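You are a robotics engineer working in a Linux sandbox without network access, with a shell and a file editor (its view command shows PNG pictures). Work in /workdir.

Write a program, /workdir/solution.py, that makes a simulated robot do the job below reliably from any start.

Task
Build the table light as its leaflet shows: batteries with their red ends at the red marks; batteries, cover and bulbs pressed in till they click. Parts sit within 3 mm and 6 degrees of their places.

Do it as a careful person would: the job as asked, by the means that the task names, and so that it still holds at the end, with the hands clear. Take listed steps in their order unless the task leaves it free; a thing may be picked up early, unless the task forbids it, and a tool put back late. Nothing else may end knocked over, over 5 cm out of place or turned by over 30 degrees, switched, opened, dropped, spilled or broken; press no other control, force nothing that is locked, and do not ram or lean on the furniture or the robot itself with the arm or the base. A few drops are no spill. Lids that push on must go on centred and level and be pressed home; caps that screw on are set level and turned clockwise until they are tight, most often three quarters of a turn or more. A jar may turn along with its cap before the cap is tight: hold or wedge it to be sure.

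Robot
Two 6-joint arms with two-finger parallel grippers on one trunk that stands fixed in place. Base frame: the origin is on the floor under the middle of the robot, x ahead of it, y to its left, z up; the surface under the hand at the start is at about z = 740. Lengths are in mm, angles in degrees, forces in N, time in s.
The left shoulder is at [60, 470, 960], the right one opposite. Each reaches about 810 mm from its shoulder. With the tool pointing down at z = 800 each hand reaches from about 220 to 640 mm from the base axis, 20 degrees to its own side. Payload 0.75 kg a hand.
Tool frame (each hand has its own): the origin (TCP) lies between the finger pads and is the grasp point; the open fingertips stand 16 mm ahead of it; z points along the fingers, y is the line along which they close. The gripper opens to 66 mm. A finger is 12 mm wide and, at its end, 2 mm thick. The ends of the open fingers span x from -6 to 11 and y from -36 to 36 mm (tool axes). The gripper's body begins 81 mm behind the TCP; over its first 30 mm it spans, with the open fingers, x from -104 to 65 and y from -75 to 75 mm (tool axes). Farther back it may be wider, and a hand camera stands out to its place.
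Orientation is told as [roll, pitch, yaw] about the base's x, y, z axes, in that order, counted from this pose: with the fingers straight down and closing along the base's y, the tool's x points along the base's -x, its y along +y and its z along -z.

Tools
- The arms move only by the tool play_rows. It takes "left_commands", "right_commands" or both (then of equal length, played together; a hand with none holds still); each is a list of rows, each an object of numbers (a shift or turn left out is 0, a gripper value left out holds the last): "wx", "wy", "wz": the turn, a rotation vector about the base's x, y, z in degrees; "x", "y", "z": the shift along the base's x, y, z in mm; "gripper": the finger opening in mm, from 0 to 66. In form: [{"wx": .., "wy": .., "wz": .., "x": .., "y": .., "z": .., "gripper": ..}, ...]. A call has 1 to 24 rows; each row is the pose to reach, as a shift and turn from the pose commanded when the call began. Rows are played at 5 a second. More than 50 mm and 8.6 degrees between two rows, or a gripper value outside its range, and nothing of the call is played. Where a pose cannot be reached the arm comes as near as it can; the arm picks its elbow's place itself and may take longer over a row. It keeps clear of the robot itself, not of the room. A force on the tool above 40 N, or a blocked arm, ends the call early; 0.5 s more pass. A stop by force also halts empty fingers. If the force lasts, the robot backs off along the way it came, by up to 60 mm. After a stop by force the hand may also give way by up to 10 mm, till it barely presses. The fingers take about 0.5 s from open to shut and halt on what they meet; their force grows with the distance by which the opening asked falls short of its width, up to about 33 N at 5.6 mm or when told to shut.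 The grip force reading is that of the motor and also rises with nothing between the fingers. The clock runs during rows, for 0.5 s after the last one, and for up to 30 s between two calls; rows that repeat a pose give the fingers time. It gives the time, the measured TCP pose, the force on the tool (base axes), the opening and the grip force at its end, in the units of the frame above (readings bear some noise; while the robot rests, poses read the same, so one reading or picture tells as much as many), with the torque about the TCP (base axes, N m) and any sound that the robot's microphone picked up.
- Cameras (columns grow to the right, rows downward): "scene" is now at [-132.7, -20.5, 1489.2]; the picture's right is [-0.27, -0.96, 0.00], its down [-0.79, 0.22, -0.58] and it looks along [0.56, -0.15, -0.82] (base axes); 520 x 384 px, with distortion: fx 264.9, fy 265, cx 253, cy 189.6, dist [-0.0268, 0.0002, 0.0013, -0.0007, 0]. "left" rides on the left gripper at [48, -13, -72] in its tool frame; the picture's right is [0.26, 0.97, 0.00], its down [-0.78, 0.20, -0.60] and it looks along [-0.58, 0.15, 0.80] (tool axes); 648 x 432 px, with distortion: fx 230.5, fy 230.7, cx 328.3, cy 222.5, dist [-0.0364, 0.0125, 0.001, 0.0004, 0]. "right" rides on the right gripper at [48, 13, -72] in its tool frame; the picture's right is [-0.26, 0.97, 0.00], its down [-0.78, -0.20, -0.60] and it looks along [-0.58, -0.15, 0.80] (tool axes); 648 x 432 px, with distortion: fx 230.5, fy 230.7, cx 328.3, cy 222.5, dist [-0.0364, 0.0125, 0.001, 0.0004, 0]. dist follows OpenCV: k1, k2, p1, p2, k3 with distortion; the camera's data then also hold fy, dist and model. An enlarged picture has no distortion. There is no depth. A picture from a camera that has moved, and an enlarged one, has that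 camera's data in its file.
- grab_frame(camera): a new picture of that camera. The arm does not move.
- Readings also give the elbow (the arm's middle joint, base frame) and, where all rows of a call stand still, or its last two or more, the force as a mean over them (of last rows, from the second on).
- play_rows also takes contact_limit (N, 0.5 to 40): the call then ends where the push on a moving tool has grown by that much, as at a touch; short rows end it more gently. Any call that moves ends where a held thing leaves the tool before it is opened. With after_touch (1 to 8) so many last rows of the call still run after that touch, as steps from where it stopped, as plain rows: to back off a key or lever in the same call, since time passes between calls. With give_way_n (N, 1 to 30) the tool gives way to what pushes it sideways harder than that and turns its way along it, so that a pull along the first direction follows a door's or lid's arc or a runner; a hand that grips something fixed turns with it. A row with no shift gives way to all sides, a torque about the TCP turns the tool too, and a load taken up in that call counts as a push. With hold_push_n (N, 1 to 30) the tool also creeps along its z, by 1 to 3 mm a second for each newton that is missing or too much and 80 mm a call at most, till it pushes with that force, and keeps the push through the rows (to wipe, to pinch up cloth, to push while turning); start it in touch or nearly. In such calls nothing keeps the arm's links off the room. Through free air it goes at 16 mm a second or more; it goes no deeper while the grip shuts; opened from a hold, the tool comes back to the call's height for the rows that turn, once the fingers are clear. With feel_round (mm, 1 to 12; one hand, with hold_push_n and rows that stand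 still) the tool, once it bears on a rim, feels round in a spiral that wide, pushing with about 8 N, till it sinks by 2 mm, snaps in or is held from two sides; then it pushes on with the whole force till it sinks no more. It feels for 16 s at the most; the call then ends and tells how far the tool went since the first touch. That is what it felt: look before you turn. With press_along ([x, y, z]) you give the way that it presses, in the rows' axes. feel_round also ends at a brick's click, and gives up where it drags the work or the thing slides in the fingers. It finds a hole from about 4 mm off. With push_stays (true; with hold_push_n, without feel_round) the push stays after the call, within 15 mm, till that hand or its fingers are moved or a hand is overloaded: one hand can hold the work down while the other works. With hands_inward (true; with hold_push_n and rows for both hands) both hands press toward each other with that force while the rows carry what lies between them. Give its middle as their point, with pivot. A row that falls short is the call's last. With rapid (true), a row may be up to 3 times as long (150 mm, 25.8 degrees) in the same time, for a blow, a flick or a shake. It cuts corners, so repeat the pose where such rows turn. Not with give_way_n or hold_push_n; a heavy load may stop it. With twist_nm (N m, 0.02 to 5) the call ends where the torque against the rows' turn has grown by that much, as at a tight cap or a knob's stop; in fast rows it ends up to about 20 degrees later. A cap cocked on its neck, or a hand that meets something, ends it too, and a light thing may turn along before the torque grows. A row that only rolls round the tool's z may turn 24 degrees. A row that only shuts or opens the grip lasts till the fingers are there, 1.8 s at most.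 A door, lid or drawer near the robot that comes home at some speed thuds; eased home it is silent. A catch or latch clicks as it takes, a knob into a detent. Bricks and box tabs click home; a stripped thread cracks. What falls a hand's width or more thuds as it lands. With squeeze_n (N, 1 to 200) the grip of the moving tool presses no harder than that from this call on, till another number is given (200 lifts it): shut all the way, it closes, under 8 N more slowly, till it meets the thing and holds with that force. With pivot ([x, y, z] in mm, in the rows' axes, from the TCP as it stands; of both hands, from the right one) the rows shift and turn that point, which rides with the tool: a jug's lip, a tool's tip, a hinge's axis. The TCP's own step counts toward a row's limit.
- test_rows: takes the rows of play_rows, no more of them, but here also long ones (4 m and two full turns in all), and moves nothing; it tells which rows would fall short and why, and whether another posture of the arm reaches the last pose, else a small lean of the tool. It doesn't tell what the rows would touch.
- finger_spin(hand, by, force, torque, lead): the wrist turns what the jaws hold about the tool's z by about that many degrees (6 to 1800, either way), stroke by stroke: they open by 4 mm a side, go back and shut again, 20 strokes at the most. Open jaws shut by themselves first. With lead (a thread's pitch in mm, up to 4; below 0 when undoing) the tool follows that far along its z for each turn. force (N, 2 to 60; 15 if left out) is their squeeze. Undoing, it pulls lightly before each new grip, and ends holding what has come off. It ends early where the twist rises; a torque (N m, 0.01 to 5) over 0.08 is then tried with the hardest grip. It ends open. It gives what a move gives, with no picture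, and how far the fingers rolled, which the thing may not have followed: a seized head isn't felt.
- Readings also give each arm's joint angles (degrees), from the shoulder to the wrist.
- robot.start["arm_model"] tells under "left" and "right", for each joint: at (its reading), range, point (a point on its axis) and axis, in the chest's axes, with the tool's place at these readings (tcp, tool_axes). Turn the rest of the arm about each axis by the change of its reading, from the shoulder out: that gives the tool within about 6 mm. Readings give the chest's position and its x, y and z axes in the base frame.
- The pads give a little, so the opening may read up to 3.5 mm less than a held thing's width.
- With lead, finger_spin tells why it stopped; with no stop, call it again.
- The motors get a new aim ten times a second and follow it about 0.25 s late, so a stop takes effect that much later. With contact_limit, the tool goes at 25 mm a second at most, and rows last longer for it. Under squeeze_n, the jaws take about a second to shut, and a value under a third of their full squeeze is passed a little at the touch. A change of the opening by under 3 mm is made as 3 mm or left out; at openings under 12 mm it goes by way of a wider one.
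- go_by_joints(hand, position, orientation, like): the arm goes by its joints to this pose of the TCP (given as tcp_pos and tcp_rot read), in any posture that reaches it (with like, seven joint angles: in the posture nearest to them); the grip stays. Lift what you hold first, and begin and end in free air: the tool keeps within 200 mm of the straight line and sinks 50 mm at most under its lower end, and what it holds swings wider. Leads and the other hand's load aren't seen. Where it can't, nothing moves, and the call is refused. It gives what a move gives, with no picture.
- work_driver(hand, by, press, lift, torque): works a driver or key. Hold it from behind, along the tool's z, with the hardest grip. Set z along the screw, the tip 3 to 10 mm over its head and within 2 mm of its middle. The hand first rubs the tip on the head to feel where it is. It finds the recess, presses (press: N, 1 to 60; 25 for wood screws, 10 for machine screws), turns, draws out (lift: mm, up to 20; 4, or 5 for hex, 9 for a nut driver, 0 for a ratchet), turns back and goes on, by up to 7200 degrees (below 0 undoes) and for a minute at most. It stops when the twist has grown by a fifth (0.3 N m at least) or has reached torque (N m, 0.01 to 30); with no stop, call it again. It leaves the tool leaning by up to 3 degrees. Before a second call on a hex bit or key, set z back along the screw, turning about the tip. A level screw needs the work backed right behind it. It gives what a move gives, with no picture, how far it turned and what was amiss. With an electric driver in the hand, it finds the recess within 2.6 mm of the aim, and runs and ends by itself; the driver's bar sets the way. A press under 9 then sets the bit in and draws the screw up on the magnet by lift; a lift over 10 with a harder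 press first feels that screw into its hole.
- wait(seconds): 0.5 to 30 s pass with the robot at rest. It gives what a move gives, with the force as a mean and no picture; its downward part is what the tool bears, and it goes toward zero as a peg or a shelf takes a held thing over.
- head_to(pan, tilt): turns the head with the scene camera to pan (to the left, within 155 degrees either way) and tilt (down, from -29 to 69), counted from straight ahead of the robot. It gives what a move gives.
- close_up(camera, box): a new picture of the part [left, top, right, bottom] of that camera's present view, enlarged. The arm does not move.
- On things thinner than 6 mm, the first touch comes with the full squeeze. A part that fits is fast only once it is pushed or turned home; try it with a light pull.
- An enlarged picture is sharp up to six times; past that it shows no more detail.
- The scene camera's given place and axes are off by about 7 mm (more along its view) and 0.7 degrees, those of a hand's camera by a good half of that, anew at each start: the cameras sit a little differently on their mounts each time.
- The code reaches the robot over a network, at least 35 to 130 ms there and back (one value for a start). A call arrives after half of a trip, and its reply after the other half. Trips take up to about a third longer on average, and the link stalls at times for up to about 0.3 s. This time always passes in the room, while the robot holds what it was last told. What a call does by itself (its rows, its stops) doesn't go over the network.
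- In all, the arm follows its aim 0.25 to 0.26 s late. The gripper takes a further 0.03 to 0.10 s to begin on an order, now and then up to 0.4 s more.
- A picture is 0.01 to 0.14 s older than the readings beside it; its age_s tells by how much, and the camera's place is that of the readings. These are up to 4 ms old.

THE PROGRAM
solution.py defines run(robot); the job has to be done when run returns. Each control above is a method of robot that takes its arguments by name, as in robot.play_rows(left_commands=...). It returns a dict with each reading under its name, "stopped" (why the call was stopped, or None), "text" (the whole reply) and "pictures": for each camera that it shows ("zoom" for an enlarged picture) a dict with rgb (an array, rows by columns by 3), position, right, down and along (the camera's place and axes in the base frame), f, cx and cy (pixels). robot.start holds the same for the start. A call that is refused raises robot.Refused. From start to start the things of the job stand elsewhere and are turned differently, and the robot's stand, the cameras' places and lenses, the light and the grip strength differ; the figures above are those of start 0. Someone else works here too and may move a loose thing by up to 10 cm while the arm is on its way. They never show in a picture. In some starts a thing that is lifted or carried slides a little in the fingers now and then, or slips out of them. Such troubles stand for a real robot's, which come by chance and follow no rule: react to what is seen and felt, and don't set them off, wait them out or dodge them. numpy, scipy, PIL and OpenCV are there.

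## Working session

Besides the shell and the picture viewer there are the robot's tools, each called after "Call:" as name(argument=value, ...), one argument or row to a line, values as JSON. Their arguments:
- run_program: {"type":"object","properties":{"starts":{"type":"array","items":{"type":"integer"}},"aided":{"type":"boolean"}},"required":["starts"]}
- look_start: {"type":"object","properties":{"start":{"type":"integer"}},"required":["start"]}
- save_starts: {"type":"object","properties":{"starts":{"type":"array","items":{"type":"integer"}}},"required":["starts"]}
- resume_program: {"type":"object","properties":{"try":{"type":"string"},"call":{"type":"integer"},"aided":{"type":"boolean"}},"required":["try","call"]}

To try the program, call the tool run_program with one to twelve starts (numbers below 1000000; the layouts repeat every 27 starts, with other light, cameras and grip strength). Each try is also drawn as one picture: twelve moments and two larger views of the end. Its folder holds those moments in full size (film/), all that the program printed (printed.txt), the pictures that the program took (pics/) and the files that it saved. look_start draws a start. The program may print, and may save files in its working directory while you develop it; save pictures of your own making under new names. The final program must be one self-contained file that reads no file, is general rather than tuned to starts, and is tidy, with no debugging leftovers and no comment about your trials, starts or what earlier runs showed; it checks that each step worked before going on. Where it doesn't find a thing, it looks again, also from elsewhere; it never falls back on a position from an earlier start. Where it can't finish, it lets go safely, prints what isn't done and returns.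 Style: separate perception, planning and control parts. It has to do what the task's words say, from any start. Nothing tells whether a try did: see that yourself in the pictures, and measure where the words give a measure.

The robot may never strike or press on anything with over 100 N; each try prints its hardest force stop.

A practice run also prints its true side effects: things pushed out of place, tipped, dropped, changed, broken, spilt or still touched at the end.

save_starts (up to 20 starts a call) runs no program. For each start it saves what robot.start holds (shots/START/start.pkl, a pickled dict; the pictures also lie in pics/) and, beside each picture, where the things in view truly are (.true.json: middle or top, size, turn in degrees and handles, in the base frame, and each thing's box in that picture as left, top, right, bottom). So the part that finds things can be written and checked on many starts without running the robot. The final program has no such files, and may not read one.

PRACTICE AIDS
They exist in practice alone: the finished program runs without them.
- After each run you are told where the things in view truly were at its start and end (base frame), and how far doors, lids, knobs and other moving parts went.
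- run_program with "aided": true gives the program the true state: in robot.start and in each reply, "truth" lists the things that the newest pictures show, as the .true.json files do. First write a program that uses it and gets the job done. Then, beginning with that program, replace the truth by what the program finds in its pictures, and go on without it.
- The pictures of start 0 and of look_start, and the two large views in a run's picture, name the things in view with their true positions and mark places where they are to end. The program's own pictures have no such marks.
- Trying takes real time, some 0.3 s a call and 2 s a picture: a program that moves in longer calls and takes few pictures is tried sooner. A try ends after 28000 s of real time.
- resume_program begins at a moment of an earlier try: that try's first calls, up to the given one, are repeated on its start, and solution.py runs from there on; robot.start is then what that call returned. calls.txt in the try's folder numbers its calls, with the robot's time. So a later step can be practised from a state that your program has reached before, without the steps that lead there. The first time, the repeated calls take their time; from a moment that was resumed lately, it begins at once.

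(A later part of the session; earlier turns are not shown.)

```bash
cd /workdir; ctx(){ n=$(grep -m1 -E "$2" runs/033_start$1/log.txt | cut -d' ' -f1); echo "== $1 @$n"; awk -v b=$((n-$3)) -v c=$((n+$4)) '$1>=b && $1<=c' runs/033_start$1/log.txt | grep -vE " (close|travel|guide|tour) " | cut -c1-135; }; ctx 69 "STOP" 14 14; ctx 85 "STOP" 18 14; grep thud runs/033_start85/log.txt
```

```text
== 69 @628
615 c532 681s held share=0.80 n=55 d=[-0.6 -0.0 -1.0 0.0 1.2 0.0] w=13.70
617 c532 681s seated off=[-1.2 -0.0 1.5 0.5 0.1 -0.0] home=True f=[-2.1 5.8 -0.2] slid=0.00 lowest=0.63
619 c535 685s loose share=0.94 n=106 like=0.92
620 c535 685s topfrom d=[-3.1 0.5 -0.6] point=[10.6 0.0 10.0] turn=[-2.4 -15.8 -0.2] z=[0.9 -0.1 -0.3]
625 c540 691s top N=8.00 off=[-0.1 -0.5 -3.2] f=[-1.0 0.7 7.8] click=0 w=5.90
626 c541 692s top N=20.00 off=[1.5 -0.6 -4.9] f=[-1.6 6.5 23.4] click=0 w=7.00
627 c542 694s top N=29.00 off=[1.8 -0.7 -5.6] f=[-0.7 6.7 32.5] click=0 w=7.40
628 c543 696s STOP why=stopped in row 3 (left hand): the held thing left the tool; the commanded pose is now the measured one text=time
629 c544 696s STOP why=stopped in row 1 (left hand): the held thing left the tool; the commanded pose is now the measured one text=time
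630 c544 696s TROUBLE why=the left arm stopped: stopped in row 1 (left hand): the held thing left the tool; the commanded pose is now t
634 c549 704s loose share=0.88 n=94 like=0.64
635 c560 707s base share=0.81 place=[429.6 -30.1 -176.5]
636 c560 707s MOVE part=bulb at=[426 -59 864] arm=right cost=0.77 to=[428 -58 844] seat=True
639 c562 720s loose share=0.90 n=104 like=0.57
640 c562 720s inspect d=[0.3 -0.3 1.5 6.0 -3.6 0.0] over=0.00 grip=[0.0 -10.0 0.0] w=15.00 open=27.00 cost=1.00
== 85 @615
597 c527 726s enter N=3.00 miss=[-1.2 0.1 1.7 -1.2 -1.8 0.4] f=[3.2 -2.5 4.1] click=0
598 c528 727s press N=5.38 miss=[-2.5 -0.3 1.6 -1.5 -1.5 0.1] f=[-3.3 2.9 9.2] click=0 w=13.70
599 c529 729s press N=12.11 miss=[-2.0 -1.1 1.2 -1.6 -1.5 0.3] f=[-0.4 0.7 16.7] click=0 w=13.70
600 c530 730s press N=17.75 miss=[-2.4 -0.7 -1.0 -1.5 -1.3 0.1] f=[-1.8 1.8 20.9] click=0 w=13.70
602 c532 732s held share=0.88 n=57 d=[-0.5 -0.2 -2.1 1.2 4.6 -0.4] w=13.70
604 c532 732s seated off=[1.2 3.3 0.8 3.0 -1.5 0.1] home=True f=[2.3 -2.7 -0.5] slid=0.91 lowest=1.23
606 c535 735s loose share=0.92 n=106 like=0.63
607 c535 735s topfrom d=[3.2 -0.9 -0.1] point=[10.6 0.0 10.0] turn=[-13.1 9.2 -0.2] z=[-0.5 -0.8 -0.4]
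612 c540 742s top N=8.00 off=[-0.8 -1.0 -4.0] f=[-3.3 3.4 8.9] click=0 w=6.20
613 c541 743s top N=20.00 off=[-1.6 -1.9 -5.2] f=[0.3 0.9 22.7] click=0 w=7.30
614 c542 745s top N=29.00 off=[-1.8 -2.2 -5.5] f=[-5.4 4.7 31.8] click=0 w=7.30
615 c543 747s STOP why=stopped in row 3 (left hand): the held thing left the tool; the commanded pose is now the measured one text=time
623 c553 760s grip miss=[-0.8 0.2 -2.1 -1.0 -1.3 -0.2] width=13.70 f=[-3.3 4.6 0.7] ff=27.10
625 c554 760s held share=0.84 n=63 d=[0.4 -0.1 -0.5 0.2 0.5 0.1] w=13.70
627 c554 760s retaken off=[1.8 3.4 0.9 3.8 -2.2 0.0] pressed=True
628 c555 762s TROUBLE why=bulb: no click here, so it is tried elsewhere
heard: thud
985 c846 1162s heard what=thud
```

```bash
cd /workdir; rg(){ echo "== $1"; awk -v b=$2 -v c=$3 '$1>=b && $1<=c' runs/033_start$1/log.txt | grep -vE " (close|travel|tour|$4) " | cut -c1-125; }; rg 85 955 1002 guide; grep -n "does not go in" runs/033_start{63,77}/log.txt; grep "red shade" runs/033_start63/log.txt | head
```

```text
== 85
960 c826 1129s lined miss=[-0.4 0.2 9.2 0.9 -0.0 -0.1] f=[-0.6 -4.6 -1.4] q=[84.6 49.9 80.3 -88.2 80.6 127.6]
962 c828 1132s enter N=3.00 miss=[-0.7 1.5 0.8 0.4 0.0 -0.2] f=[0.6 -3.2 3.0] click=0
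963 c829 1133s press N=5.46 miss=[-0.0 1.3 0.7 0.4 -0.6 -0.3] f=[-0.5 4.2 10.9] click=0 w=13.70
964 c830 1135s press N=12.29 miss=[0.1 0.9 0.6 0.3 -0.8 -0.2] f=[-0.7 0.8 15.2] click=0 w=13.70
965 c831 1136s heard what=snap
966 c831 1136s press N=18.02 miss=[-0.0 1.2 -0.8 0.3 -0.8 -0.1] f=[0.2 0.0 18.2] click=1 w=13.70
967 c834 1141s MOVE part=bulb at=[407 216 755] arm=left cost=7.12 to=[464 23 746] seat=False
970 c836 1148s loose share=0.93 n=120 like=1.00
971 c836 1148s inspect d=[0.3 -0.6 -0.0 0.0 0.0 0.0] over=0.28 grip=[69.3 -69.3 -69.3] w=39.10 open=42.10 cost=8.78
973 c836 1148s eased by=[3.6 0.5]
981 c843 1157s grip miss=[-0.3 0.1 1.1 0.2 0.9 -0.4] width=38.00 f=[-6.1 2.3 2.0] ff=10.50
983 c845 1159s held share=0.97 n=110 d=[0.2 -0.0 -0.2 -0.3 0.3 -0.5] w=38.00
984 c846 1162s STOP why=stopped in row 8 (left hand): the held thing left the tool; the commanded pose is now the measured on
985 c846 1162s heard what=thud
986 c846 1162s TROUBLE why=the left arm stopped: stopped in row 8 (left hand): the held thing left the tool; the commanded po
990 c851 1170s loose share=0.00 n=122 like=0.10
991 c862 1174s base share=0.83 place=[350.3 -26.2 86.6]
995 c864 1180s search missing={}
996 c864 1180s MOVE part=bulb at=[460 98 747] arm=left cost=6.16 to=[331 289 773] seat=False
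999 c867 1192s loose share=0.98 n=128 like=1.04
1000 c867 1192s inspect d=[-0.3 -0.8 0.2 -2.1 -0.4 0.8] over=0.17 grip=[0.0 -80 0.0] w=15.00 open=27.00 cost=6.15
runs/033_start63/log.txt:452:895 c715 953s TROUBLE why=bulb: it does not go in
runs/033_start77/log.txt:388:777 c645 855s TROUBLE why=bulb: it does not go in
988 c801 1067s MOVE part=red shade at=[348 -392 768] arm=right cost=0.60 to=[465 20.0 798] seat=True
995 c805 1076s TROUBLE why=red shade: not found where it was
1001 c818 1085s MOVE part=red shade at=[418 -333 769] arm=right cost=0.60 to=[465 20.0 798] seat=True
```

```bash
cd /workdir; rg(){ echo "== $1"; awk -v b=$2 -v c=$3 '$1>=b && $1<=c' runs/033_start$1/log.txt | grep -E " ($4) " | cut -c1-125; }; rg 63 770 925 "MOVE|lined|enter|press|seated|TROUBLE|heard|inspect|grip"; rg 77 660 800 "MOVE|lined|enter|press|seated|TROUBLE|heard|inspect|grip"
```

```text
== 63
773 c627 850s lined miss=[0.2 -0.3 9.7 0.5 0.0 0.3] f=[-0.8 1.1 1.9] q=[61.3 42 103.6 -147.6 40.5 -15.2]
775 c629 852s enter N=3.00 miss=[0.7 -0.3 8.8 -0.2 -0.5 0.3] f=[-0.1 -1.4 6.1] click=0
776 c630 853s enter N=7.00 miss=[1.3 0.5 8.8 -0.2 -0.4 0.5] f=[-1.2 2.7 11.3] click=0
777 c631 857s enter N=5.00 miss=[1.0 -0.1 8.5 0.1 -0.9 0.4] f=[-0.4 0.6 9.1] click=0
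781 c633 858s seated off=[1.8 -0.1 10.0 -1.3 -0.4 0.0] home=False f=[0.6 -1.0 -1.1] slid=0.00 lowest=8.52
798 c646 871s lined miss=[1.2 -0.4 8.8 0.3 -0.3 -0.1] f=[0.1 -0.3 -1.6] q=[61.7 41.8 102.9 -144.2 39.4 -20.9]
800 c648 873s enter N=3.00 miss=[1.2 0.2 8.8 0.8 0.1 0.2] f=[0.1 -0.1 -0.8] click=0
801 c649 875s enter N=7.00 miss=[0.8 0.1 8.5 0.6 0.3 0.1] f=[1.4 -1.4 2.6] click=0
802 c650 879s enter N=5.00 miss=[0.2 0.8 8.5 0.7 0.1 -0.1] f=[0.3 -0.1 1.5] click=0
806 c652 880s seated off=[-0.3 -0.1 9.1 0.3 0.2 -0.0] home=False f=[0.9 -2.2 -1.6] slid=0.00 lowest=8.51
817 c659 886s lined miss=[0.0 -0.4 9.3 -0.1 0.1 0.0] f=[0.0 0.1 -2.9] q=[61.7 41.7 102.9 -144.3 39.1 -20.9]
819 c661 889s enter N=3.00 miss=[0.0 -0.7 9.8 -0.1 0.0 -0.1] f=[-0.2 1.0 0.7] click=0
820 c662 890s enter N=7.00 miss=[-0.6 -1.0 8.7 -0.0 0.2 -0.2] f=[-0.6 1.3 2.9] click=0
821 c663 894s enter N=5.00 miss=[0.6 0.7 8.4 -0.1 0.0 -0.3] f=[-0.9 1.1 3.0] click=0
825 c665 895s seated off=[0.7 0.3 8.8 -0.6 -0.2 0.0] home=False f=[0.1 1.3 0.8] slid=0.00 lowest=8.37
836 c672 902s lined miss=[0.2 -0.2 11.1 -0.5 -0.1 -0.0] f=[-2.0 4.4 1.2] q=[61.4 41.8 103.9 -147.1 40.7 -18.4]
838 c674 904s enter N=3.00 miss=[1.5 -0.8 10.3 -0.8 -0.5 0.1] f=[-1.3 2.5 5.9] click=0
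839 c675 906s enter N=7.00 miss=[1.6 -0.9 10.1 -0.9 -0.5 0.1] f=[-1.9 2.6 10.9] click=0
840 c676 910s enter N=5.00 miss=[1.8 -0.8 10.1 -0.7 -0.8 0.1] f=[-0.3 0.7 6.4] click=0
844 c678 911s seated off=[1.9 -0.3 10.5 -1.2 -0.8 0.0] home=False f=[2.6 -5.3 -1.6] slid=0.00 lowest=10.11
861 c691 923s lined miss=[0.7 -0.7 9.2 -0.2 -0.4 -0.3] f=[0.5 0.7 -0.8] q=[61.4 41.9 103.2 -145.7 39.8 -20.4]
863 c693 926s enter N=3.00 miss=[0.6 -1.0 9.4 0.0 -0.2 -0.5] f=[0.7 -2.5 0.3] click=0
864 c694 927s enter N=7.00 miss=[0.6 -0.2 9.2 0.1 -0.0 -0.2] f=[-0.3 -0.1 4.4] click=0
865 c695 931s enter N=5.00 miss=[0.2 -0.5 9.3 0.2 -0.1 -0.3] f=[-0.3 1.4 4.0] click=0
869 c697 932s seated off=[0.5 -1.0 9.7 -0.1 -0.4 -0.0] home=False f=[1.0 -2.9 -1.2] slid=0.00 lowest=9.29
883 c707 942s lined miss=[-0.2 -0.0 10.4 -0.8 -0.9 -0.6] f=[-0.6 0.8 2.8] q=[61.4 42.2 103.7 -148.1 41.4 -18.2]
885 c709 944s enter N=3.00 miss=[2.2 -0.9 9.9 -1.1 -1.3 -0.3] f=[-1.9 2.2 7.5] click=0
886 c710 946s enter N=7.00 miss=[3.1 -0.5 9.9 -1.2 -1.5 -0.2] f=[-0.3 0.5 11.3] click=0
887 c711 950s enter N=5.00 miss=[3.6 -0.2 9.9 -1.1 -1.5 -0.3] f=[-0.8 3.4 9.9] click=0
891 c713 951s seated off=[3.1 -1.3 10.5 -0.8 -1.4 0.0] home=False f=[0.0 -0.9 -0.2] slid=0.00 lowest=9.89
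895 c715 953s TROUBLE why=bulb: it does not go in
908 c731 976s MOVE part=bulb at=[354 93 747] arm=left cost=1.75 to=[426 -11.0 824] seat=True
912 c733 982s inspect d=[-0.4 -2.0 -0.0 0.1 0.0 0.7] over=0.52 grip=[0.0 -62 0.0] w=15.00 open=27.00 cost=1.78
922 c741 992s grip miss=[0.7 -0.2 0.8 0.5 -0.5 -0.5] width=13.40 f=[-1.1 1.6 5.8] ff=31.10
== 77
660 c562 754s lined miss=[0.3 -0.5 9.2 0.7 0.3 -0.0] f=[-0.3 4.5 2.4] q=[73.4 47.2 86.9 -92.1 62.2 126.8]
662 c564 756s enter N=3.00 miss=[0.3 -0.8 5.9 0.2 0.1 0.1] f=[-1.5 5.8 4.5] click=0
663 c565 758s enter N=7.00 miss=[-0.3 -0.5 5.7 0.4 -0.1 0.1] f=[-0.7 3.8 9.9] click=0
664 c566 762s enter N=5.00 miss=[0.3 -1.0 5.7 0.5 -0.4 0.2] f=[-1.4 3.0 8.2] click=0
668 c568 763s seated off=[-0.6 -0.5 5.6 -0.3 -0.9 -0.0] home=False f=[-0.9 3.8 1.6] slid=0.00 lowest=5.72
678 c574 769s lined miss=[0.1 -0.1 10.8 -0.2 -0.3 0.0] f=[0.2 0.2 1.9] q=[73.5 47.5 87 -93.4 63.2 128.8]
680 c576 771s enter N=3.00 miss=[0.2 0.8 6.3 -0.3 -0.6 0.1] f=[-0.2 1.5 4.9] click=0
681 c577 773s enter N=7.00 miss=[0.3 0.8 5.9 -0.2 -0.8 -0.0] f=[-1.2 0.3 9.0] click=0
682 c578 777s enter N=5.00 miss=[0.2 0.9 5.9 -0.0 -1.1 -0.1] f=[-0.8 2.6 7.7] click=0
686 c580 778s seated off=[-1.4 -0.1 5.9 -0.3 -2.1 -0.0] home=False f=[0.4 0.3 0.0] slid=0.00 lowest=5.87
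703 c593 791s lined miss=[-0.8 0.7 8.1 -0.1 0.1 0.6] f=[0.7 -5.6 -2.0] q=[73.4 48 86.6 -92.9 63.4 128.6]
705 c595 794s enter N=3.00 miss=[1.4 -2.3 8.6 -0.9 -0.6 0.2] f=[-0.2 1.0 5.4] click=0
706 c596 795s enter N=7.00 miss=[1.6 -1.5 8.3 -0.8 -0.8 0.4] f=[-1.4 3.7 11.6] click=0
707 c597 799s enter N=5.00 miss=[3.2 -1.7 8.3 -0.7 -0.9 0.4] f=[0.2 0.8 7.9] click=0
711 c599 800s seated off=[5.6 -1.5 8.4 -1.0 -1.0 -0.0] home=False f=[-0.7 2.3 0.2] slid=0.00 lowest=8.34
721 c605 806s lined miss=[0.0 0.0 9.7 0.4 0.3 -0.1] f=[-1.0 2.0 3.1] q=[73.6 47.6 86.8 -92.7 63.2 127.9]
723 c607 808s enter N=3.00 miss=[0.3 0.2 6.2 -0.2 -0.2 -0.0] f=[-1.5 3.6 5.9] click=0
724 c608 810s enter N=7.00 miss=[0.2 -0.2 6.0 -0.1 -0.2 -0.1] f=[-0.8 2.2 10.2] click=0
725 c609 814s enter N=5.00 miss=[-0.2 -0.3 6.0 0.1 -0.6 -0.4] f=[-2.0 3.4 8.4] click=0
729 c611 815s seated off=[-1.2 -0.1 6.2 -0.5 -0.8 -0.0] home=False f=[-0.5 3.0 0.5] slid=0.00 lowest=6.00
740 c618 822s lined miss=[0.1 0.6 9.4 -0.9 -0.1 0.2] f=[-0.2 0.5 1.8] q=[73.5 47.7 87.5 -94.1 63.6 130.3]
742 c620 824s enter N=3.00 miss=[0.8 -0.2 8.4 -0.8 -0.3 0.2] f=[-1.2 3.6 6.9] click=0
743 c621 826s enter N=7.00 miss=[1.2 -0.1 8.2 -0.7 -0.3 0.4] f=[-1.7 5.3 11.0] click=0
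744 c622 830s enter N=5.00 miss=[2.3 -0.8 8.0 -0.3 -0.7 0.2] f=[0.1 2.2 8.6] click=0
748 c624 831s seated off=[2.0 0.7 8.1 -0.3 -0.5 -0.0] home=False f=[0.2 0.7 0.0] slid=0.00 lowest=7.96
765 c637 844s lined miss=[-0.2 -1.1 9.7 -0.6 -0.7 -0.1] f=[-0.2 1.9 -1.2] q=[73.7 48.3 86.2 -93.8 63.8 129.8]
767 c639 846s enter N=3.00 miss=[0.7 -2.3 8.0 -1.1 -1.5 0.0] f=[-0.4 3.7 8.4] click=0
768 c640 848s enter N=7.00 miss=[0.7 -2.4 7.9 -1.1 -1.5 -0.0] f=[-0.4 1.9 11.3] click=0
769 c641 852s enter N=5.00 miss=[0.2 -3.5 8.1 -0.8 -1.7 -0.2] f=[-0.3 1.6 8.0] click=0
773 c643 853s seated off=[-0.1 -3.6 7.9 -2.8 -1.3 -0.1] home=False f=[1.3 -1.5 -0.1] slid=0.00 lowest=8.14
777 c645 855s TROUBLE why=bulb: it does not go in
791 c661 876s MOVE part=bulb at=[429 139 774] arm=left cost=1.45 to=[406 8.0 824] seat=True
796 c663 881s inspect d=[-0.2 3.6 0.0 -0.0 -0.5 0.4] over=0.63 grip=[0.0 -62 0.0] w=15.00 open=27.00 cost=1.50
```

```bash
cd /workdir; rg(){ echo "== $1"; awk -v b=$2 -v c=$3 '$1>=b && $1<=c' runs/033_start$1/log.txt | grep -E " ($4) " | cut -c1-125; }; rg 63 735 772 "MOVE|inspect|grip|held|guide";  rg 63 925 950 "MOVE|lined|enter|press|seated|TROUBLE|heard"; rg 77 620 660 "MOVE|inspect|grip"; rg 77 800 850 "MOVE|lined|enter|press|seated|TROUBLE|heard"; W=375 python3 tools/show.py 033_63 780 805 824 868 033_77 667 685 710 728
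```

```text
== 63
738 c601 811s MOVE part=bulb at=[342 144 755] arm=left cost=6.03 to=[428 -12.0 824] seat=True
742 c603 818s inspect d=[-1.2 1.7 -0.2 -0.7 -1.7 -1.6] over=0.54 grip=[0.0 70 0.0] w=13.40 open=25.40 cost=5.75
753 c611 829s grip miss=[0.5 -1.3 -1.2 0.3 -0.1 0.2] width=12.00 f=[-0.4 1.0 3.5] ff=12.30
755 c613 831s held share=0.98 n=91 d=[0.4 0.0 -2.9 2.1 -2.5 2.8] w=12.00
758 c616 839s held share=0.99 n=91 d=[-0.0 -0.1 -0.0 -0.2 -0.3 -0.3] w=11.80
759 c616 839s guide share=0.87 n=69 d=[-0.4 0.0 -1.1 -0.1 0.4 -0.0]
761 c618 840s held share=0.99 n=91 d=[0.0 0.0 0.0 -0.1 -0.0 -0.1] w=11.80
762 c618 840s guide share=0.82 n=50 d=[0.3 0.2 -0.6 -1.2 0.5 0.0]
== 63
937 c752 1008s lined miss=[-0.2 0.6 8.3 -0.1 0.0 0.2] f=[-4.2 3.4 1.5] q=[36.6 50.3 69.1 67.6 62.5 -109.9]
939 c754 1010s enter N=3.00 miss=[-2.2 1.8 2.2 0.1 0.3 -0.1] f=[-4.6 3.6 4.2] click=0
940 c755 1011s press N=6.22 miss=[-1.4 0.2 1.7 -0.5 0.3 0.1] f=[-1.8 2.2 9.9] click=0 w=13.40
941 c756 1013s press N=14.00 miss=[-0.7 0.2 1.3 -0.5 0.3 0.2] f=[-0.7 1.3 17.2] click=0 w=13.40
942 c757 1014s heard what=snap
943 c757 1014s press N=20.53 miss=[-0.6 1.1 -1.9 -0.3 0.3 0.3] f=[2.3 -0.9 21.3] click=1 w=13.40
945 c771 1022s MOVE part=blue shade at=[438 -387 768] arm=right cost=0.16 to=[311 -108 798] seat=True
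== 77
624 c536 715s MOVE part=bulb at=[483 93 755] arm=left cost=4.19 to=[406 8.0 824] seat=True
628 c538 724s inspect d=[-1.1 0.3 -0.0 0.3 0.0 -1.5] over=-0.29 grip=[0.0 -70 0.0] w=13.40 open=25.40 cost=4.40
646 c553 741s grip miss=[0.5 1.8 0.2 -0.4 0.3 0.1] width=11.90 f=[0.0 -3.1 5.3] ff=13.90
== 77
825 c685 908s lined miss=[-0.9 0.2 9.3 -0.3 0.2 0.2] f=[-2.1 2.0 1.0] q=[40.3 36.2 97.1 88.3 42.7 -124.7]
827 c687 910s enter N=3.00 miss=[-0.6 1.3 0.9 0.2 -0.2 -0.0] f=[-1.1 0.6 2.7] click=0
828 c688 911s press N=5.52 miss=[-0.7 -0.1 0.9 -0.4 0.3 0.3] f=[-1.4 2.7 8.0] click=0 w=13.60
829 c689 913s press N=12.42 miss=[-0.3 -0.4 0.7 -0.5 0.0 0.2] f=[0.0 0.7 13.8] click=0 w=13.60
830 c690 914s press N=18.22 miss=[-0.4 0.6 0.0 -0.3 0.0 0.1] f=[-0.8 2.2 19.2] click=0 w=13.60
834 c692 915s seated off=[-0.9 3.5 0.5 2.4 0.7 0.0] home=True f=[-2.4 2.1 0.0] slid=0.00 lowest=0.66
835 c693 918s TROUBLE why=bulb: no click here, so it is tried elsewhere
849 c703 933s lined miss=[0.4 0.0 9.4 1.2 0.6 0.3] f=[0.2 -0.3 -0.9] q=[77.5 46.6 79.8 -68.3 69.6 117.6]
```

View /workdir/v/a.png

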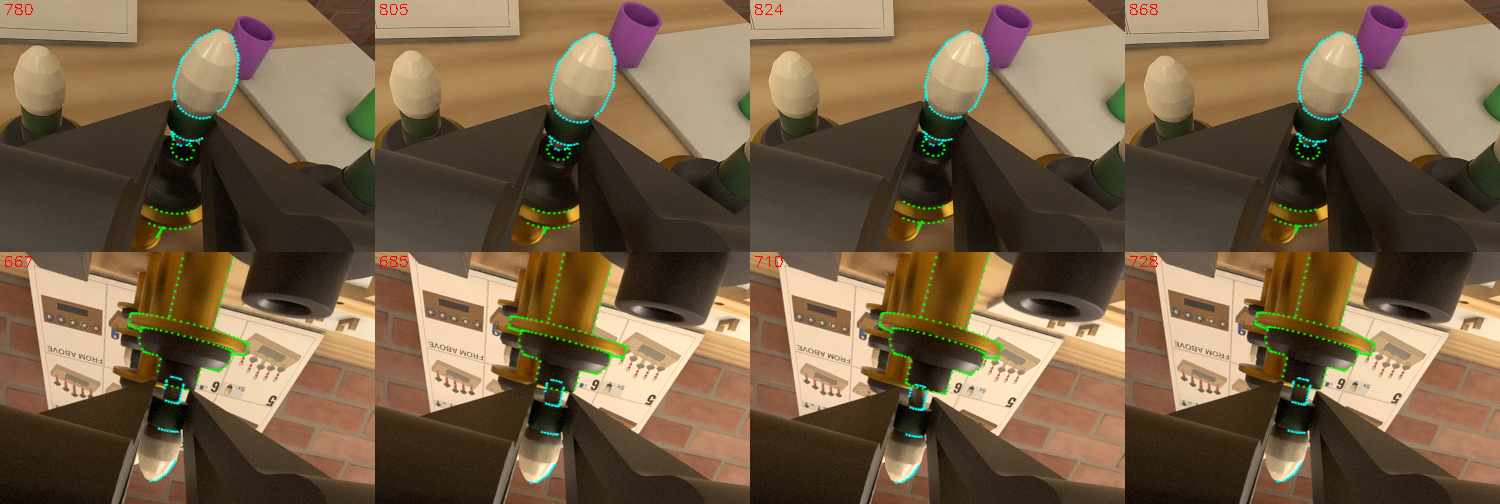

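```bash
cd /workdir; sed -n 138,220p src/k_plan.py; sed -n 249,466p src/k_plan.py
```

```text
    """For each grip of a part at the pose T: an arm's best tool pose there, the opening, and the
    cost. Gaps tell what each room beside the pads costs; turns, how a grip may be turned on the part."""

    def __init__(self, arm, shape, T, grips, gaps, things, hover=HOVER, leeway=0.0, turns=None):
        turns = spins(shape, 10) if turns is None else turns
        tools = levelled(shape, T) @ turns @ np.array([grip.T for grip in grips])[:, None]
        self.costs, self.openings = np.full(len(grips), np.inf), np.zeros(len(grips))
        self.tools = tools[:, 0].copy()
        things = [*things, Thing("itself", shape, T, berth=-0.5, care=0.0)]
        for gap, extra in gaps.items():
            openings = np.minimum(np.array([grip.width for grip in grips]) + 2 * gap, FULL_OPENING)
            asked = np.flatnonzero(self.costs > extra + 0.4)
            costs = pose_costs(arm, tools[asked], openings[asked, None], things, hover, leeway) + extra
            for i, cost in zip(asked, costs):
                if cost.min() < self.costs[i]:
                    self.costs[i], self.tools[i], self.openings[i] = cost.min(), tools[i, cost.argmin()], openings[i]


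class Spot:
    """Where to put a part: a pose, the thing whose sight guides it there, if any, and the heights
    as for a seat."""

    def __init__(self, T, guide=None, entry=0.0, clear=0.0, seat=None):
        self.guide, self.entry, self.clear, self.seat = guide, entry, clear, seat
        self.local, self.hover = inv(guide.T) @ T if guide else T, clear + 28.0
        self.clicks, self.tolerance = (seat.clicks, seat.tolerance) if seat else (False, 0.5)

    @property
    def T(self):
        return self.guide.T @ self.local if self.guide else self.local


class Move:
    """A part's way to a spot: the arm, its grip, and the tool's pose and opening at the pick.
    Onward tells what each grip in each arm would cost from there on."""

    def __init__(self, cost, arm, part, grip, tool, opening, spot, onward):
        self.cost, self.arm, self.part, self.spot, self.onward = cost, arm, part, spot, onward
        self.grip, self.tool, self.opening = grip, tool, opening


class Planner:
    """Chooses arms, grips and spots."""

    def __init__(self, arms, bench):
        self.arms, self.bench, self.base_weighed = list(arms), bench, None

    def spot_of(self, seat):
        guide = seat.on.part if seat.on else self.bench.base
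        return Spot(self.bench.base.T @ seat.T, guide, seat.entry, seat.clear, seat)

    def picks(self, part, leeway=0.0):
        """Each arm's reach for a part where it lies."""
        ways = [(PICK_GAPS, None)]
        if leeway and part.name == "cover":
            ways += [(SKEW_GAPS, skewed(*skew)) for skew in SKEWS]
        for gaps_beside, turns in ways:
            picks = [Reach(arm, part.shape, part.T, grips_for(part), gaps_beside, self.bench.obstacles(but=part),
                           HOVER, leeway, turns) for arm in self.arms]
            if any(np.isfinite(pick.costs).any() for pick in picks):
                break
        return picks

    def puts(self, arm, part, spot, grips=None, leeway=0.0):
        reach = Reach(arm, part.shape, spot.T, grips or grips_for(part), PUT_GAPS,
                      self.bench.obstacles(but=part), spot.hover, leeway)
        if spot.guide and spot.guide.name == "stem":
            others = [Thing(part.name, part.shape, shifted(spot.T, spot.hover * UP)), *self.bench.riders]
            others.remove(spot.guide)
            for i in np.flatnonzero(np.isfinite(reach.costs)):
                view = arm.view_from(shifted(reach.tools[i], spot.hover * UP))
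                shown = len(visible_edges(view, spot.guide.shape, spot.guide.T, others))
                reach.costs[i] += 3 * np.exp(-shown / 20) if shown > 24 - 2 * leeway else np.inf
        return reach

    def put_pose(self, arm, part, spot, grip):
        """The tool's pose and its opening for putting a held part on the spot, or None."""
        for leeway in (0, 2, 4):
            reach = self.puts(arm, part, spot, [grip], leeway)
            if np.isfinite(reach.costs[0]):
                return reach.tools[0], reach.openings[0]
        return None

    def _move(self, part, picks, onward, spot):
        """The cheapest move, from each arm's picks and what each grip in each arm costs further on."""
        grips = grips_for(part)
        costs = np.array([pick.costs for pick in picks]) + onward + [grip.cost for grip in grips]
        a, g = np.unravel_index(costs.argmin(), costs.shape)
        return Move(costs[a, g], self.arms[a], part, grips[g], picks[a].tools[g], picks[a].openings[g], spot,
                    onward)

    def revised(self, move):
        """The move, suited to where its part is now seen; it keeps its grip if it can."""
        for leeway in (0.0, 2.5):
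            picks = self.picks(move.part, leeway)
            for pick in picks:
                pick.costs += 0.02 * np.minimum([np.linalg.norm(twist_between(move.tool, T)) for T in pick.tools], 50)
            better = self._move(move.part, picks, move.onward, move.spot)
            if np.isfinite(better.cost):
                return better
        return None

    def easing(self, move):
        """A level shift of the pick, as far as the grip allows one, that keeps the fingers from
        what they pass on their way down."""
        across = unit(move.tool[:3, 1] * [1, 1, 0])
        play = np.clip((move.opening - move.grip.width) / 2 - 1.5, 0, 3)
        shifts = np.array([a * play * across + b * np.cross(UP, across)
                           for a in np.linspace(-1, 1, 5) for b in np.linspace(-3.6, 3.6, 7)])
        ways = shifts[:, None] + np.array([3, 7, 13, 20])[:, None] * way_in(move.tool)
        room = arm_gaps(move.arm, move.arm.posture_for(shifted(move.tool, ways.reshape(-1, 3))), move.opening,
                        self.bench.obstacles(but=move.part)).reshape(len(shifts), -1).min(axis=1)
        note('~easing', room=room[17], best=room.max())  #D
        return shifts[(np.minimum(room, 4) - 0.35 * np.linalg.norm(shifts, axis=1)).argmax()]

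    def look_posture(self, move, failed=()):
        """A posture near the pick from which the part shows well, unlike those that have failed."""
        arm, part, things = move.arm, move.part, self.bench.obstacles()
        hover = shifted(move.tool, HOVER * way_in(move.tool))
        tools = np.array([hover] + [shifted(move.tool @ pose(p=(-x, 0, -z)), up * UP)
                                    for x in (-12, 8, 28) for z in (25, 45, 70) for up in (10, 35)])
        q = arm.posture_for(tools)
        room = arm_gaps(arm, q, FULL_OPENING, things).min(axis=1)
        others = self.bench.sight_blockers(but=part)
        shown = np.array([len(visible_edges(arm.view_from(T), part.shape, part.T, others)) for T in tools])
        score = shown / max(shown.max(), 1) - np.linalg.norm(tools[:, :3, 3] - hover[:3, 3], axis=1) / 250
        score -= np.maximum(8 - room, 0) / 5 + np.maximum(3 - joint_room(q), 0)
        score -= sum(np.exp(-np.abs(q - other).max(axis=1) / 10) for other in failed)
        return q[score.argmax()]

    def next_move(self, seats, leeway=0.0):
        """The next move toward filling the seats, low ones first; None if there is none. The
        parts are shared out so that all seats together cost least."""
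        wanted = [seat.rank for part in self.bench.loose for seat in self.bench.seats_for(part) if seat in seats]
        rank, ends = max(wanted, default=None), {}
        for seat in seats:
            for part in [part for part in self.bench.loose if part.shape is seat.shape][:1]:
                ends[seat] = np.array([self.puts(arm, part, self.spot_of(seat), leeway=leeway).costs
                                       for arm in self.arms])
        later = sum(np.min([np.minimum(ends[seat], 3.5) for seat in ends if seat.rank == other], axis=0)
                    for other in {seat.rank for seat in ends} - {rank})
        ends = {seat: cost + 0.3 * later for seat, cost in ends.items() if seat.rank == rank}
        seats = list(ends)
        parts = [part for part in self.bench.loose if set(self.bench.seats_for(part)) & set(seats)]
        picks = {part: self.picks(part, leeway) for part in parts}
        moves = {(part, seat): self._move(part, picks[part], ends[seat], self.spot_of(seat))
                 for part in parts for seat in seats if part.shape is seat.shape}
        costs = np.array([[min(moves[part, seat].cost, 9) if (part, seat) in moves else 99 for seat in seats]
                          for part in parts]).reshape(len(parts), len(seats))
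        pairs = [(parts[i], seats[k]) for i, k in zip(*linear_sum_assignment(costs)) if costs[i, k] < 99]
        pairs.sort(key=lambda pair: min(moves[pair].cost, 9) + apply(pair[1].T, pair[0].corners)[:, 2].max() / 6)
        for part, seat in pairs:
            options = [moves[part, seat]]
            if options[0].cost > 1.5 * RELAY_COST:
                options.append(self.relay(part, picks[part], ends[seat]))
            best = min(options, key=lambda move: move.cost)
            if np.isfinite(best.cost):
                return best
        return None

    def resting_spots(self, part):
        """Free places where the part can wait: holes of the racks, and level ground."""
        bench, spots = self.bench, []
        others = [thing for thing in bench.obstacles(but=part) if thing not in (TABLE, bench.mat, bench.tray)]
        holes, depth = {"stem": (RACK_HOLES, PEG), "bulb": (SMALL_RACK_HOLES, PIN)}.get(part.name, ([], 0))
        for hole in holes:
            hole = apply(bench.tray.T, hole)
            if all(other.distance(hole + [[0, 0, 5], [0, 0, 45]]).min() > 22 for other in others):
                spots.append(Spot(pose(p=hole - depth * UP), bench.tray, depth, depth))
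        upright = part.name == "cover" or "shade" in part.name
        front = bench.tray.centre[0] - 165
        places = np.array([(x, y, yaw) for x in np.arange(front + 25, front + 330, 30)
                           for y in np.arange(bench.mat.centre[1] - 90, bench.tray.centre[1] + 215, 30)
                           for yaw in range(0, 1 if "shade" in part.name else 180 if upright else 360, 45)])
        at_rest = np.eye(4) if upright else lying(part.shape)
        corners = apply(at_rest, part.corners)
        lo, hi = corners.min(axis=0) - 12, corners.max(axis=0) + 12
        ground = np.array([(x, y, 0.0) for x in np.linspace(lo[0], hi[0], 8) for y in np.linspace(lo[1], hi[1], 4)])
        points = apply(flat_pose(*places.T), ground)
        floor = bench.floor(points)
        points[..., 2] = floor + 8
        free = (np.ptp(floor, axis=1) == 0) & (floor[:, 0] < TABLE_Z + BOARD_TOP) & (points[..., 0].min(axis=1) > front)
        free &= gaps(points, np.zeros(len(ground)), others).min(axis=1) > 8
        return spots + [Spot(T) for T in flat_pose(*places[free].T, floor[free, 0]) @ at_rest]

    def relay(self, part, picks, ends):
        """The first move of the cheapest way over one or two resting spots, given what each grip in
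        each arm costs at the end. A spot's room is reckoned only once the way leads over it."""
        grips, rests = grips_for(part), self.resting_spots(part)
        own = np.array([grip.cost for grip in grips])
        first = np.array([pick.costs for pick in picks]) + own
        if not (rests and np.isfinite(first).any() and np.isfinite(ends).any()):
            return self._move(part, picks, np.inf, None)
        holds = spins(part.shape, 30) @ np.array([grip.T for grip in grips])[:, None]
        there = np.array([[pose_costs(arm, rest.T @ holds, 0.0).min(axis=1) for arm in self.arms] for rest in rests])
        there, known = there + 0.5, np.zeros(len(rests), bool)
        for attempt in range(60):
            doubt = np.where(known, 0.0, attempt / 30)
            last = (there + own + ends).min(axis=(1, 2)) + RELAY_COST + doubt
            hops = there + last[:, None, None]
            onward = (there + own + np.minimum(ends, hops.min(axis=0))).reshape(len(rests), -1)
            totals = (there + first).min(axis=(1, 2)) + onward.min(axis=1) + doubt
            i = totals.argmin()
            a, g = np.unravel_index(onward[i].argmin(), ends.shape)
            way = [i] if ends[a, g] <= hops[:, a, g].min() else [i, hops[:, a, g].argmin()]
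            if not np.isfinite(totals[i]) or known[way].all():
                return self._move(part, picks, there[i] + onward[i].min() + RELAY_COST, rests[i])
            for k in (k for k in way if not known[k]):
                there[k], known[k] = [self.puts(arm, part, rests[k]).costs for arm in self.arms], True
        return self._move(part, picks, np.inf, None)

    def clearing_move(self, part):
        """A move that takes the part well away from where it is, or None."""
        picks = self.picks(part)
        rests = [rest for rest in self.resting_spots(part) if np.linalg.norm(rest.T[:2, 3] - part.centre[:2]) > 110]
        rests.sort(key=lambda rest: (rest.guide is None, np.linalg.norm(rest.T[:2, 3] - part.centre[:2])))
        moves = [self._move(part, picks, [self.puts(arm, part, rest).costs for arm in self.arms], rest)
                 for rest in rests[:5] + rests[5:200:13]]
        return min((move for move in moves if np.isfinite(move.cost)), key=lambda move: move.cost, default=None)

    def in_the_way(self, seats):
        """The loose things that stand near the seats or the parts for them, the nearest first."""
        parts = [part for part in self.bench.loose if any(part.shape is seat.shape for seat in seats)]
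        points = np.array([part.centre for part in parts] + [self.spot_of(seat).T[:3, 3] for seat in seats])
        near = {other: np.linalg.norm((points - other.centre)[:, :2], axis=1).min() - other.middle[2]
                for other in self.bench.loose if parts and other not in parts}
        return sorted((other for other in near if near[other] < 70), key=near.get)

    def base_cost(self, places, seats):
        """How hard the seats would be to fill with the base at each of the places."""
        total = np.zeros(len(places))
        for seat in seats:
            grips = [grip for grip in grips_for(seat) if grip.cost < (0.4 if seat.name == "stem" else 0.9)
                     and grip.width < 45 and (seat.name != "bulb" or grip.T[2, 2] > -0.6)]
            local = levelled(seat.shape, seat.T) @ spins(seat.shape, 30) @ np.array([grip.T for grip in grips])[:, None]
            own = np.repeat([grip.cost for grip in grips], local.shape[1])
            local = local.reshape(-1, 4, 4)
            level = (np.abs(local[:, 2, 1]) < 0.1) & (local[:, 2, 2] < 0)
            tools, costs = places[:, None] @ local[level], [np.full(len(places), 8.0)]
            for arm in self.arms:
                cost = strain(arm.posture_for(shifted(tools, 20 * UP))) + own[level]
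                cost[apply(tools, HAND_CORNERS)[..., 0].min(axis=-1) < 190] = np.inf
                nearer = "right" if seat.name == "cover" or "shade" in seat.name else "left"
                relay = RELAY_COST * (arm.hand != nearer) * (1 + (seat.name == "cover"))
                costs.append(np.sort(cost, axis=1)[:, :2].clip(0, 6).mean(axis=1) + relay)
            total += np.min(costs, axis=0)
        return total

    def base_fits(self, places, margin):
        """Whether the base, at each of the places, stays so far from the other things."""
        bench = self.bench
        rim = np.vstack([outline_edges((-125, 125), (-55, 55), z, ANY, 8)[:, :3] for z in (5, 28)])
        things = [bench.tray, bench.mat, bench.leaflet, *bench.loose]
        points = apply(places, rim)
        return ((gaps(points, np.zeros(len(rim)), things).min(axis=1) > margin)
                & (points[..., 0].min(axis=1) > max(bench.tray.centre[0] - 190, 215)))

    def base_is_settled(self):
        """Whether the base is still about where no drag was found to be of use."""
        return self.base_weighed is not None and np.linalg.norm(twist_between(self.base_weighed, self.bench.base.T)) < 35

    def best_drag(self, least_gain, urgent=()):
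        """The arm, its grip and the base's poses for a drag that eases the job, or None. Seats
        that are urgent count threefold."""
        bench, grips = self.bench, grips_for(self.bench.base)
        seats = [seat for seat in bench.seats if seat.part is None] + 2 * list(urgent)
        here = flat_place(bench.base.T)
        middle = (bench.tray.centre[1] + bench.mat.centre[1]) / 2
        places = np.array([(x, y, here[2] + turn) for x in np.arange(330, max(here[0], 450) + 1, 24)
                           for y in middle + np.arange(-100, 101, 20) for turn in range(-90, 91, 15)])
        places = places[self.base_fits(flat_pose(*places.T), 9)]
        effort = np.linalg.norm((places - here) / (200, 200, 45), axis=1)
        costs = self.base_cost(flat_pose(*places.T), seats) + effort
        limit = self.base_cost(bench.base.T[None], seats)[0] - least_gain
        flipped = pose(about(2, 180.0), (2 * PAD_X, 0, 0))
        grips += [Grip(grip.T @ flipped, grip.width, grip.squeeze, grip.cost) for grip in grips]
        riders = bench.riders
        skins = apply(bench.base.T @ np.array([grip.T for grip in grips]), gripper_skin(grips[0].width + 10))
        room = gaps(skins, np.zeros(skins.shape[1]), [TABLE] + [part for part in riders if part.name != "cover"]).min(axis=1)
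        grips = [grip for grip, gap in zip(grips, room) if gap > 1.5]
        holds = np.array([grip.T for grip in grips])
        things = [thing for thing in bench.obstacles(but=bench.base) if thing not in riders]
        snug = next((gap for gap in (4, 0) if self.base_fits(bench.base.T[None], gap)[0]), -3)
        for i in np.argsort(costs)[:150]:
            if costs[i] > limit or not grips:
                break
            for turn_from in (0.0, 0.5):
                share = np.linspace(0, 1, 13)[:, None]
                share = np.c_[share, share, np.clip((share - turn_from) / (1 - turn_from), 0, 1)]
                path = flat_pose(*(here + share * (places[i] - here)).T)
                if not self.base_fits(path[1:], snug).all():
                    continue
                for arm in self.arms:
                    tools = path[None, ::3] @ holds[:, None]
                    cost = pose_costs(arm, tools, grips[0].width + 10, things)
                    smooth = np.abs(np.diff(arm.posture_for(tools), axis=1)).max(axis=(1, 2)) < 45
                    cost = np.where(smooth, cost.max(axis=1), np.inf) + [grip.cost for grip in grips]
                    if np.isfinite(cost.min()):
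                        return arm, grips[cost.argmin()], path
        self.base_weighed = bench.base.T
        return None
```

```bash
cd /workdir; cat runs/03[23]_start*/log.txt | grep -vE " (close|travel) " | grep -B1 topfrom | grep loose | awk '{print $5,$6,$7}' | sort | head -14; cat runs/03[23]_start*/log.txt | grep -E " retaken " -B2 | grep held | awk '{print $5,$6}' | sort | head -8; grep -n "def finger_blinds" -B2 -A22 src/g_eyes.py | head -50
```

```text
share=0.49 n=110 like=0.33
share=0.54 n=147 like=1.00
share=0.68 n=116 like=0.11
share=0.75 n=140 like=0.84
share=0.75 n=61 like=0.12
share=0.81 n=145 like=0.85
share=0.82 n=108 like=0.10
share=0.82 n=108 like=0.45
share=0.82 n=187 like=0.77
share=0.83 n=104 like=0.15
share=0.83 n=110 like=0.84
share=0.83 n=136 like=0.85
share=0.83 n=173 like=1.00
share=0.84 n=110 like=0.17
share=0.53 n=70
share=0.55 n=38
share=0.72 n=102
share=0.72 n=69
share=0.74 n=58
share=0.80 n=61
share=0.82 n=62
share=0.84 n=63
```

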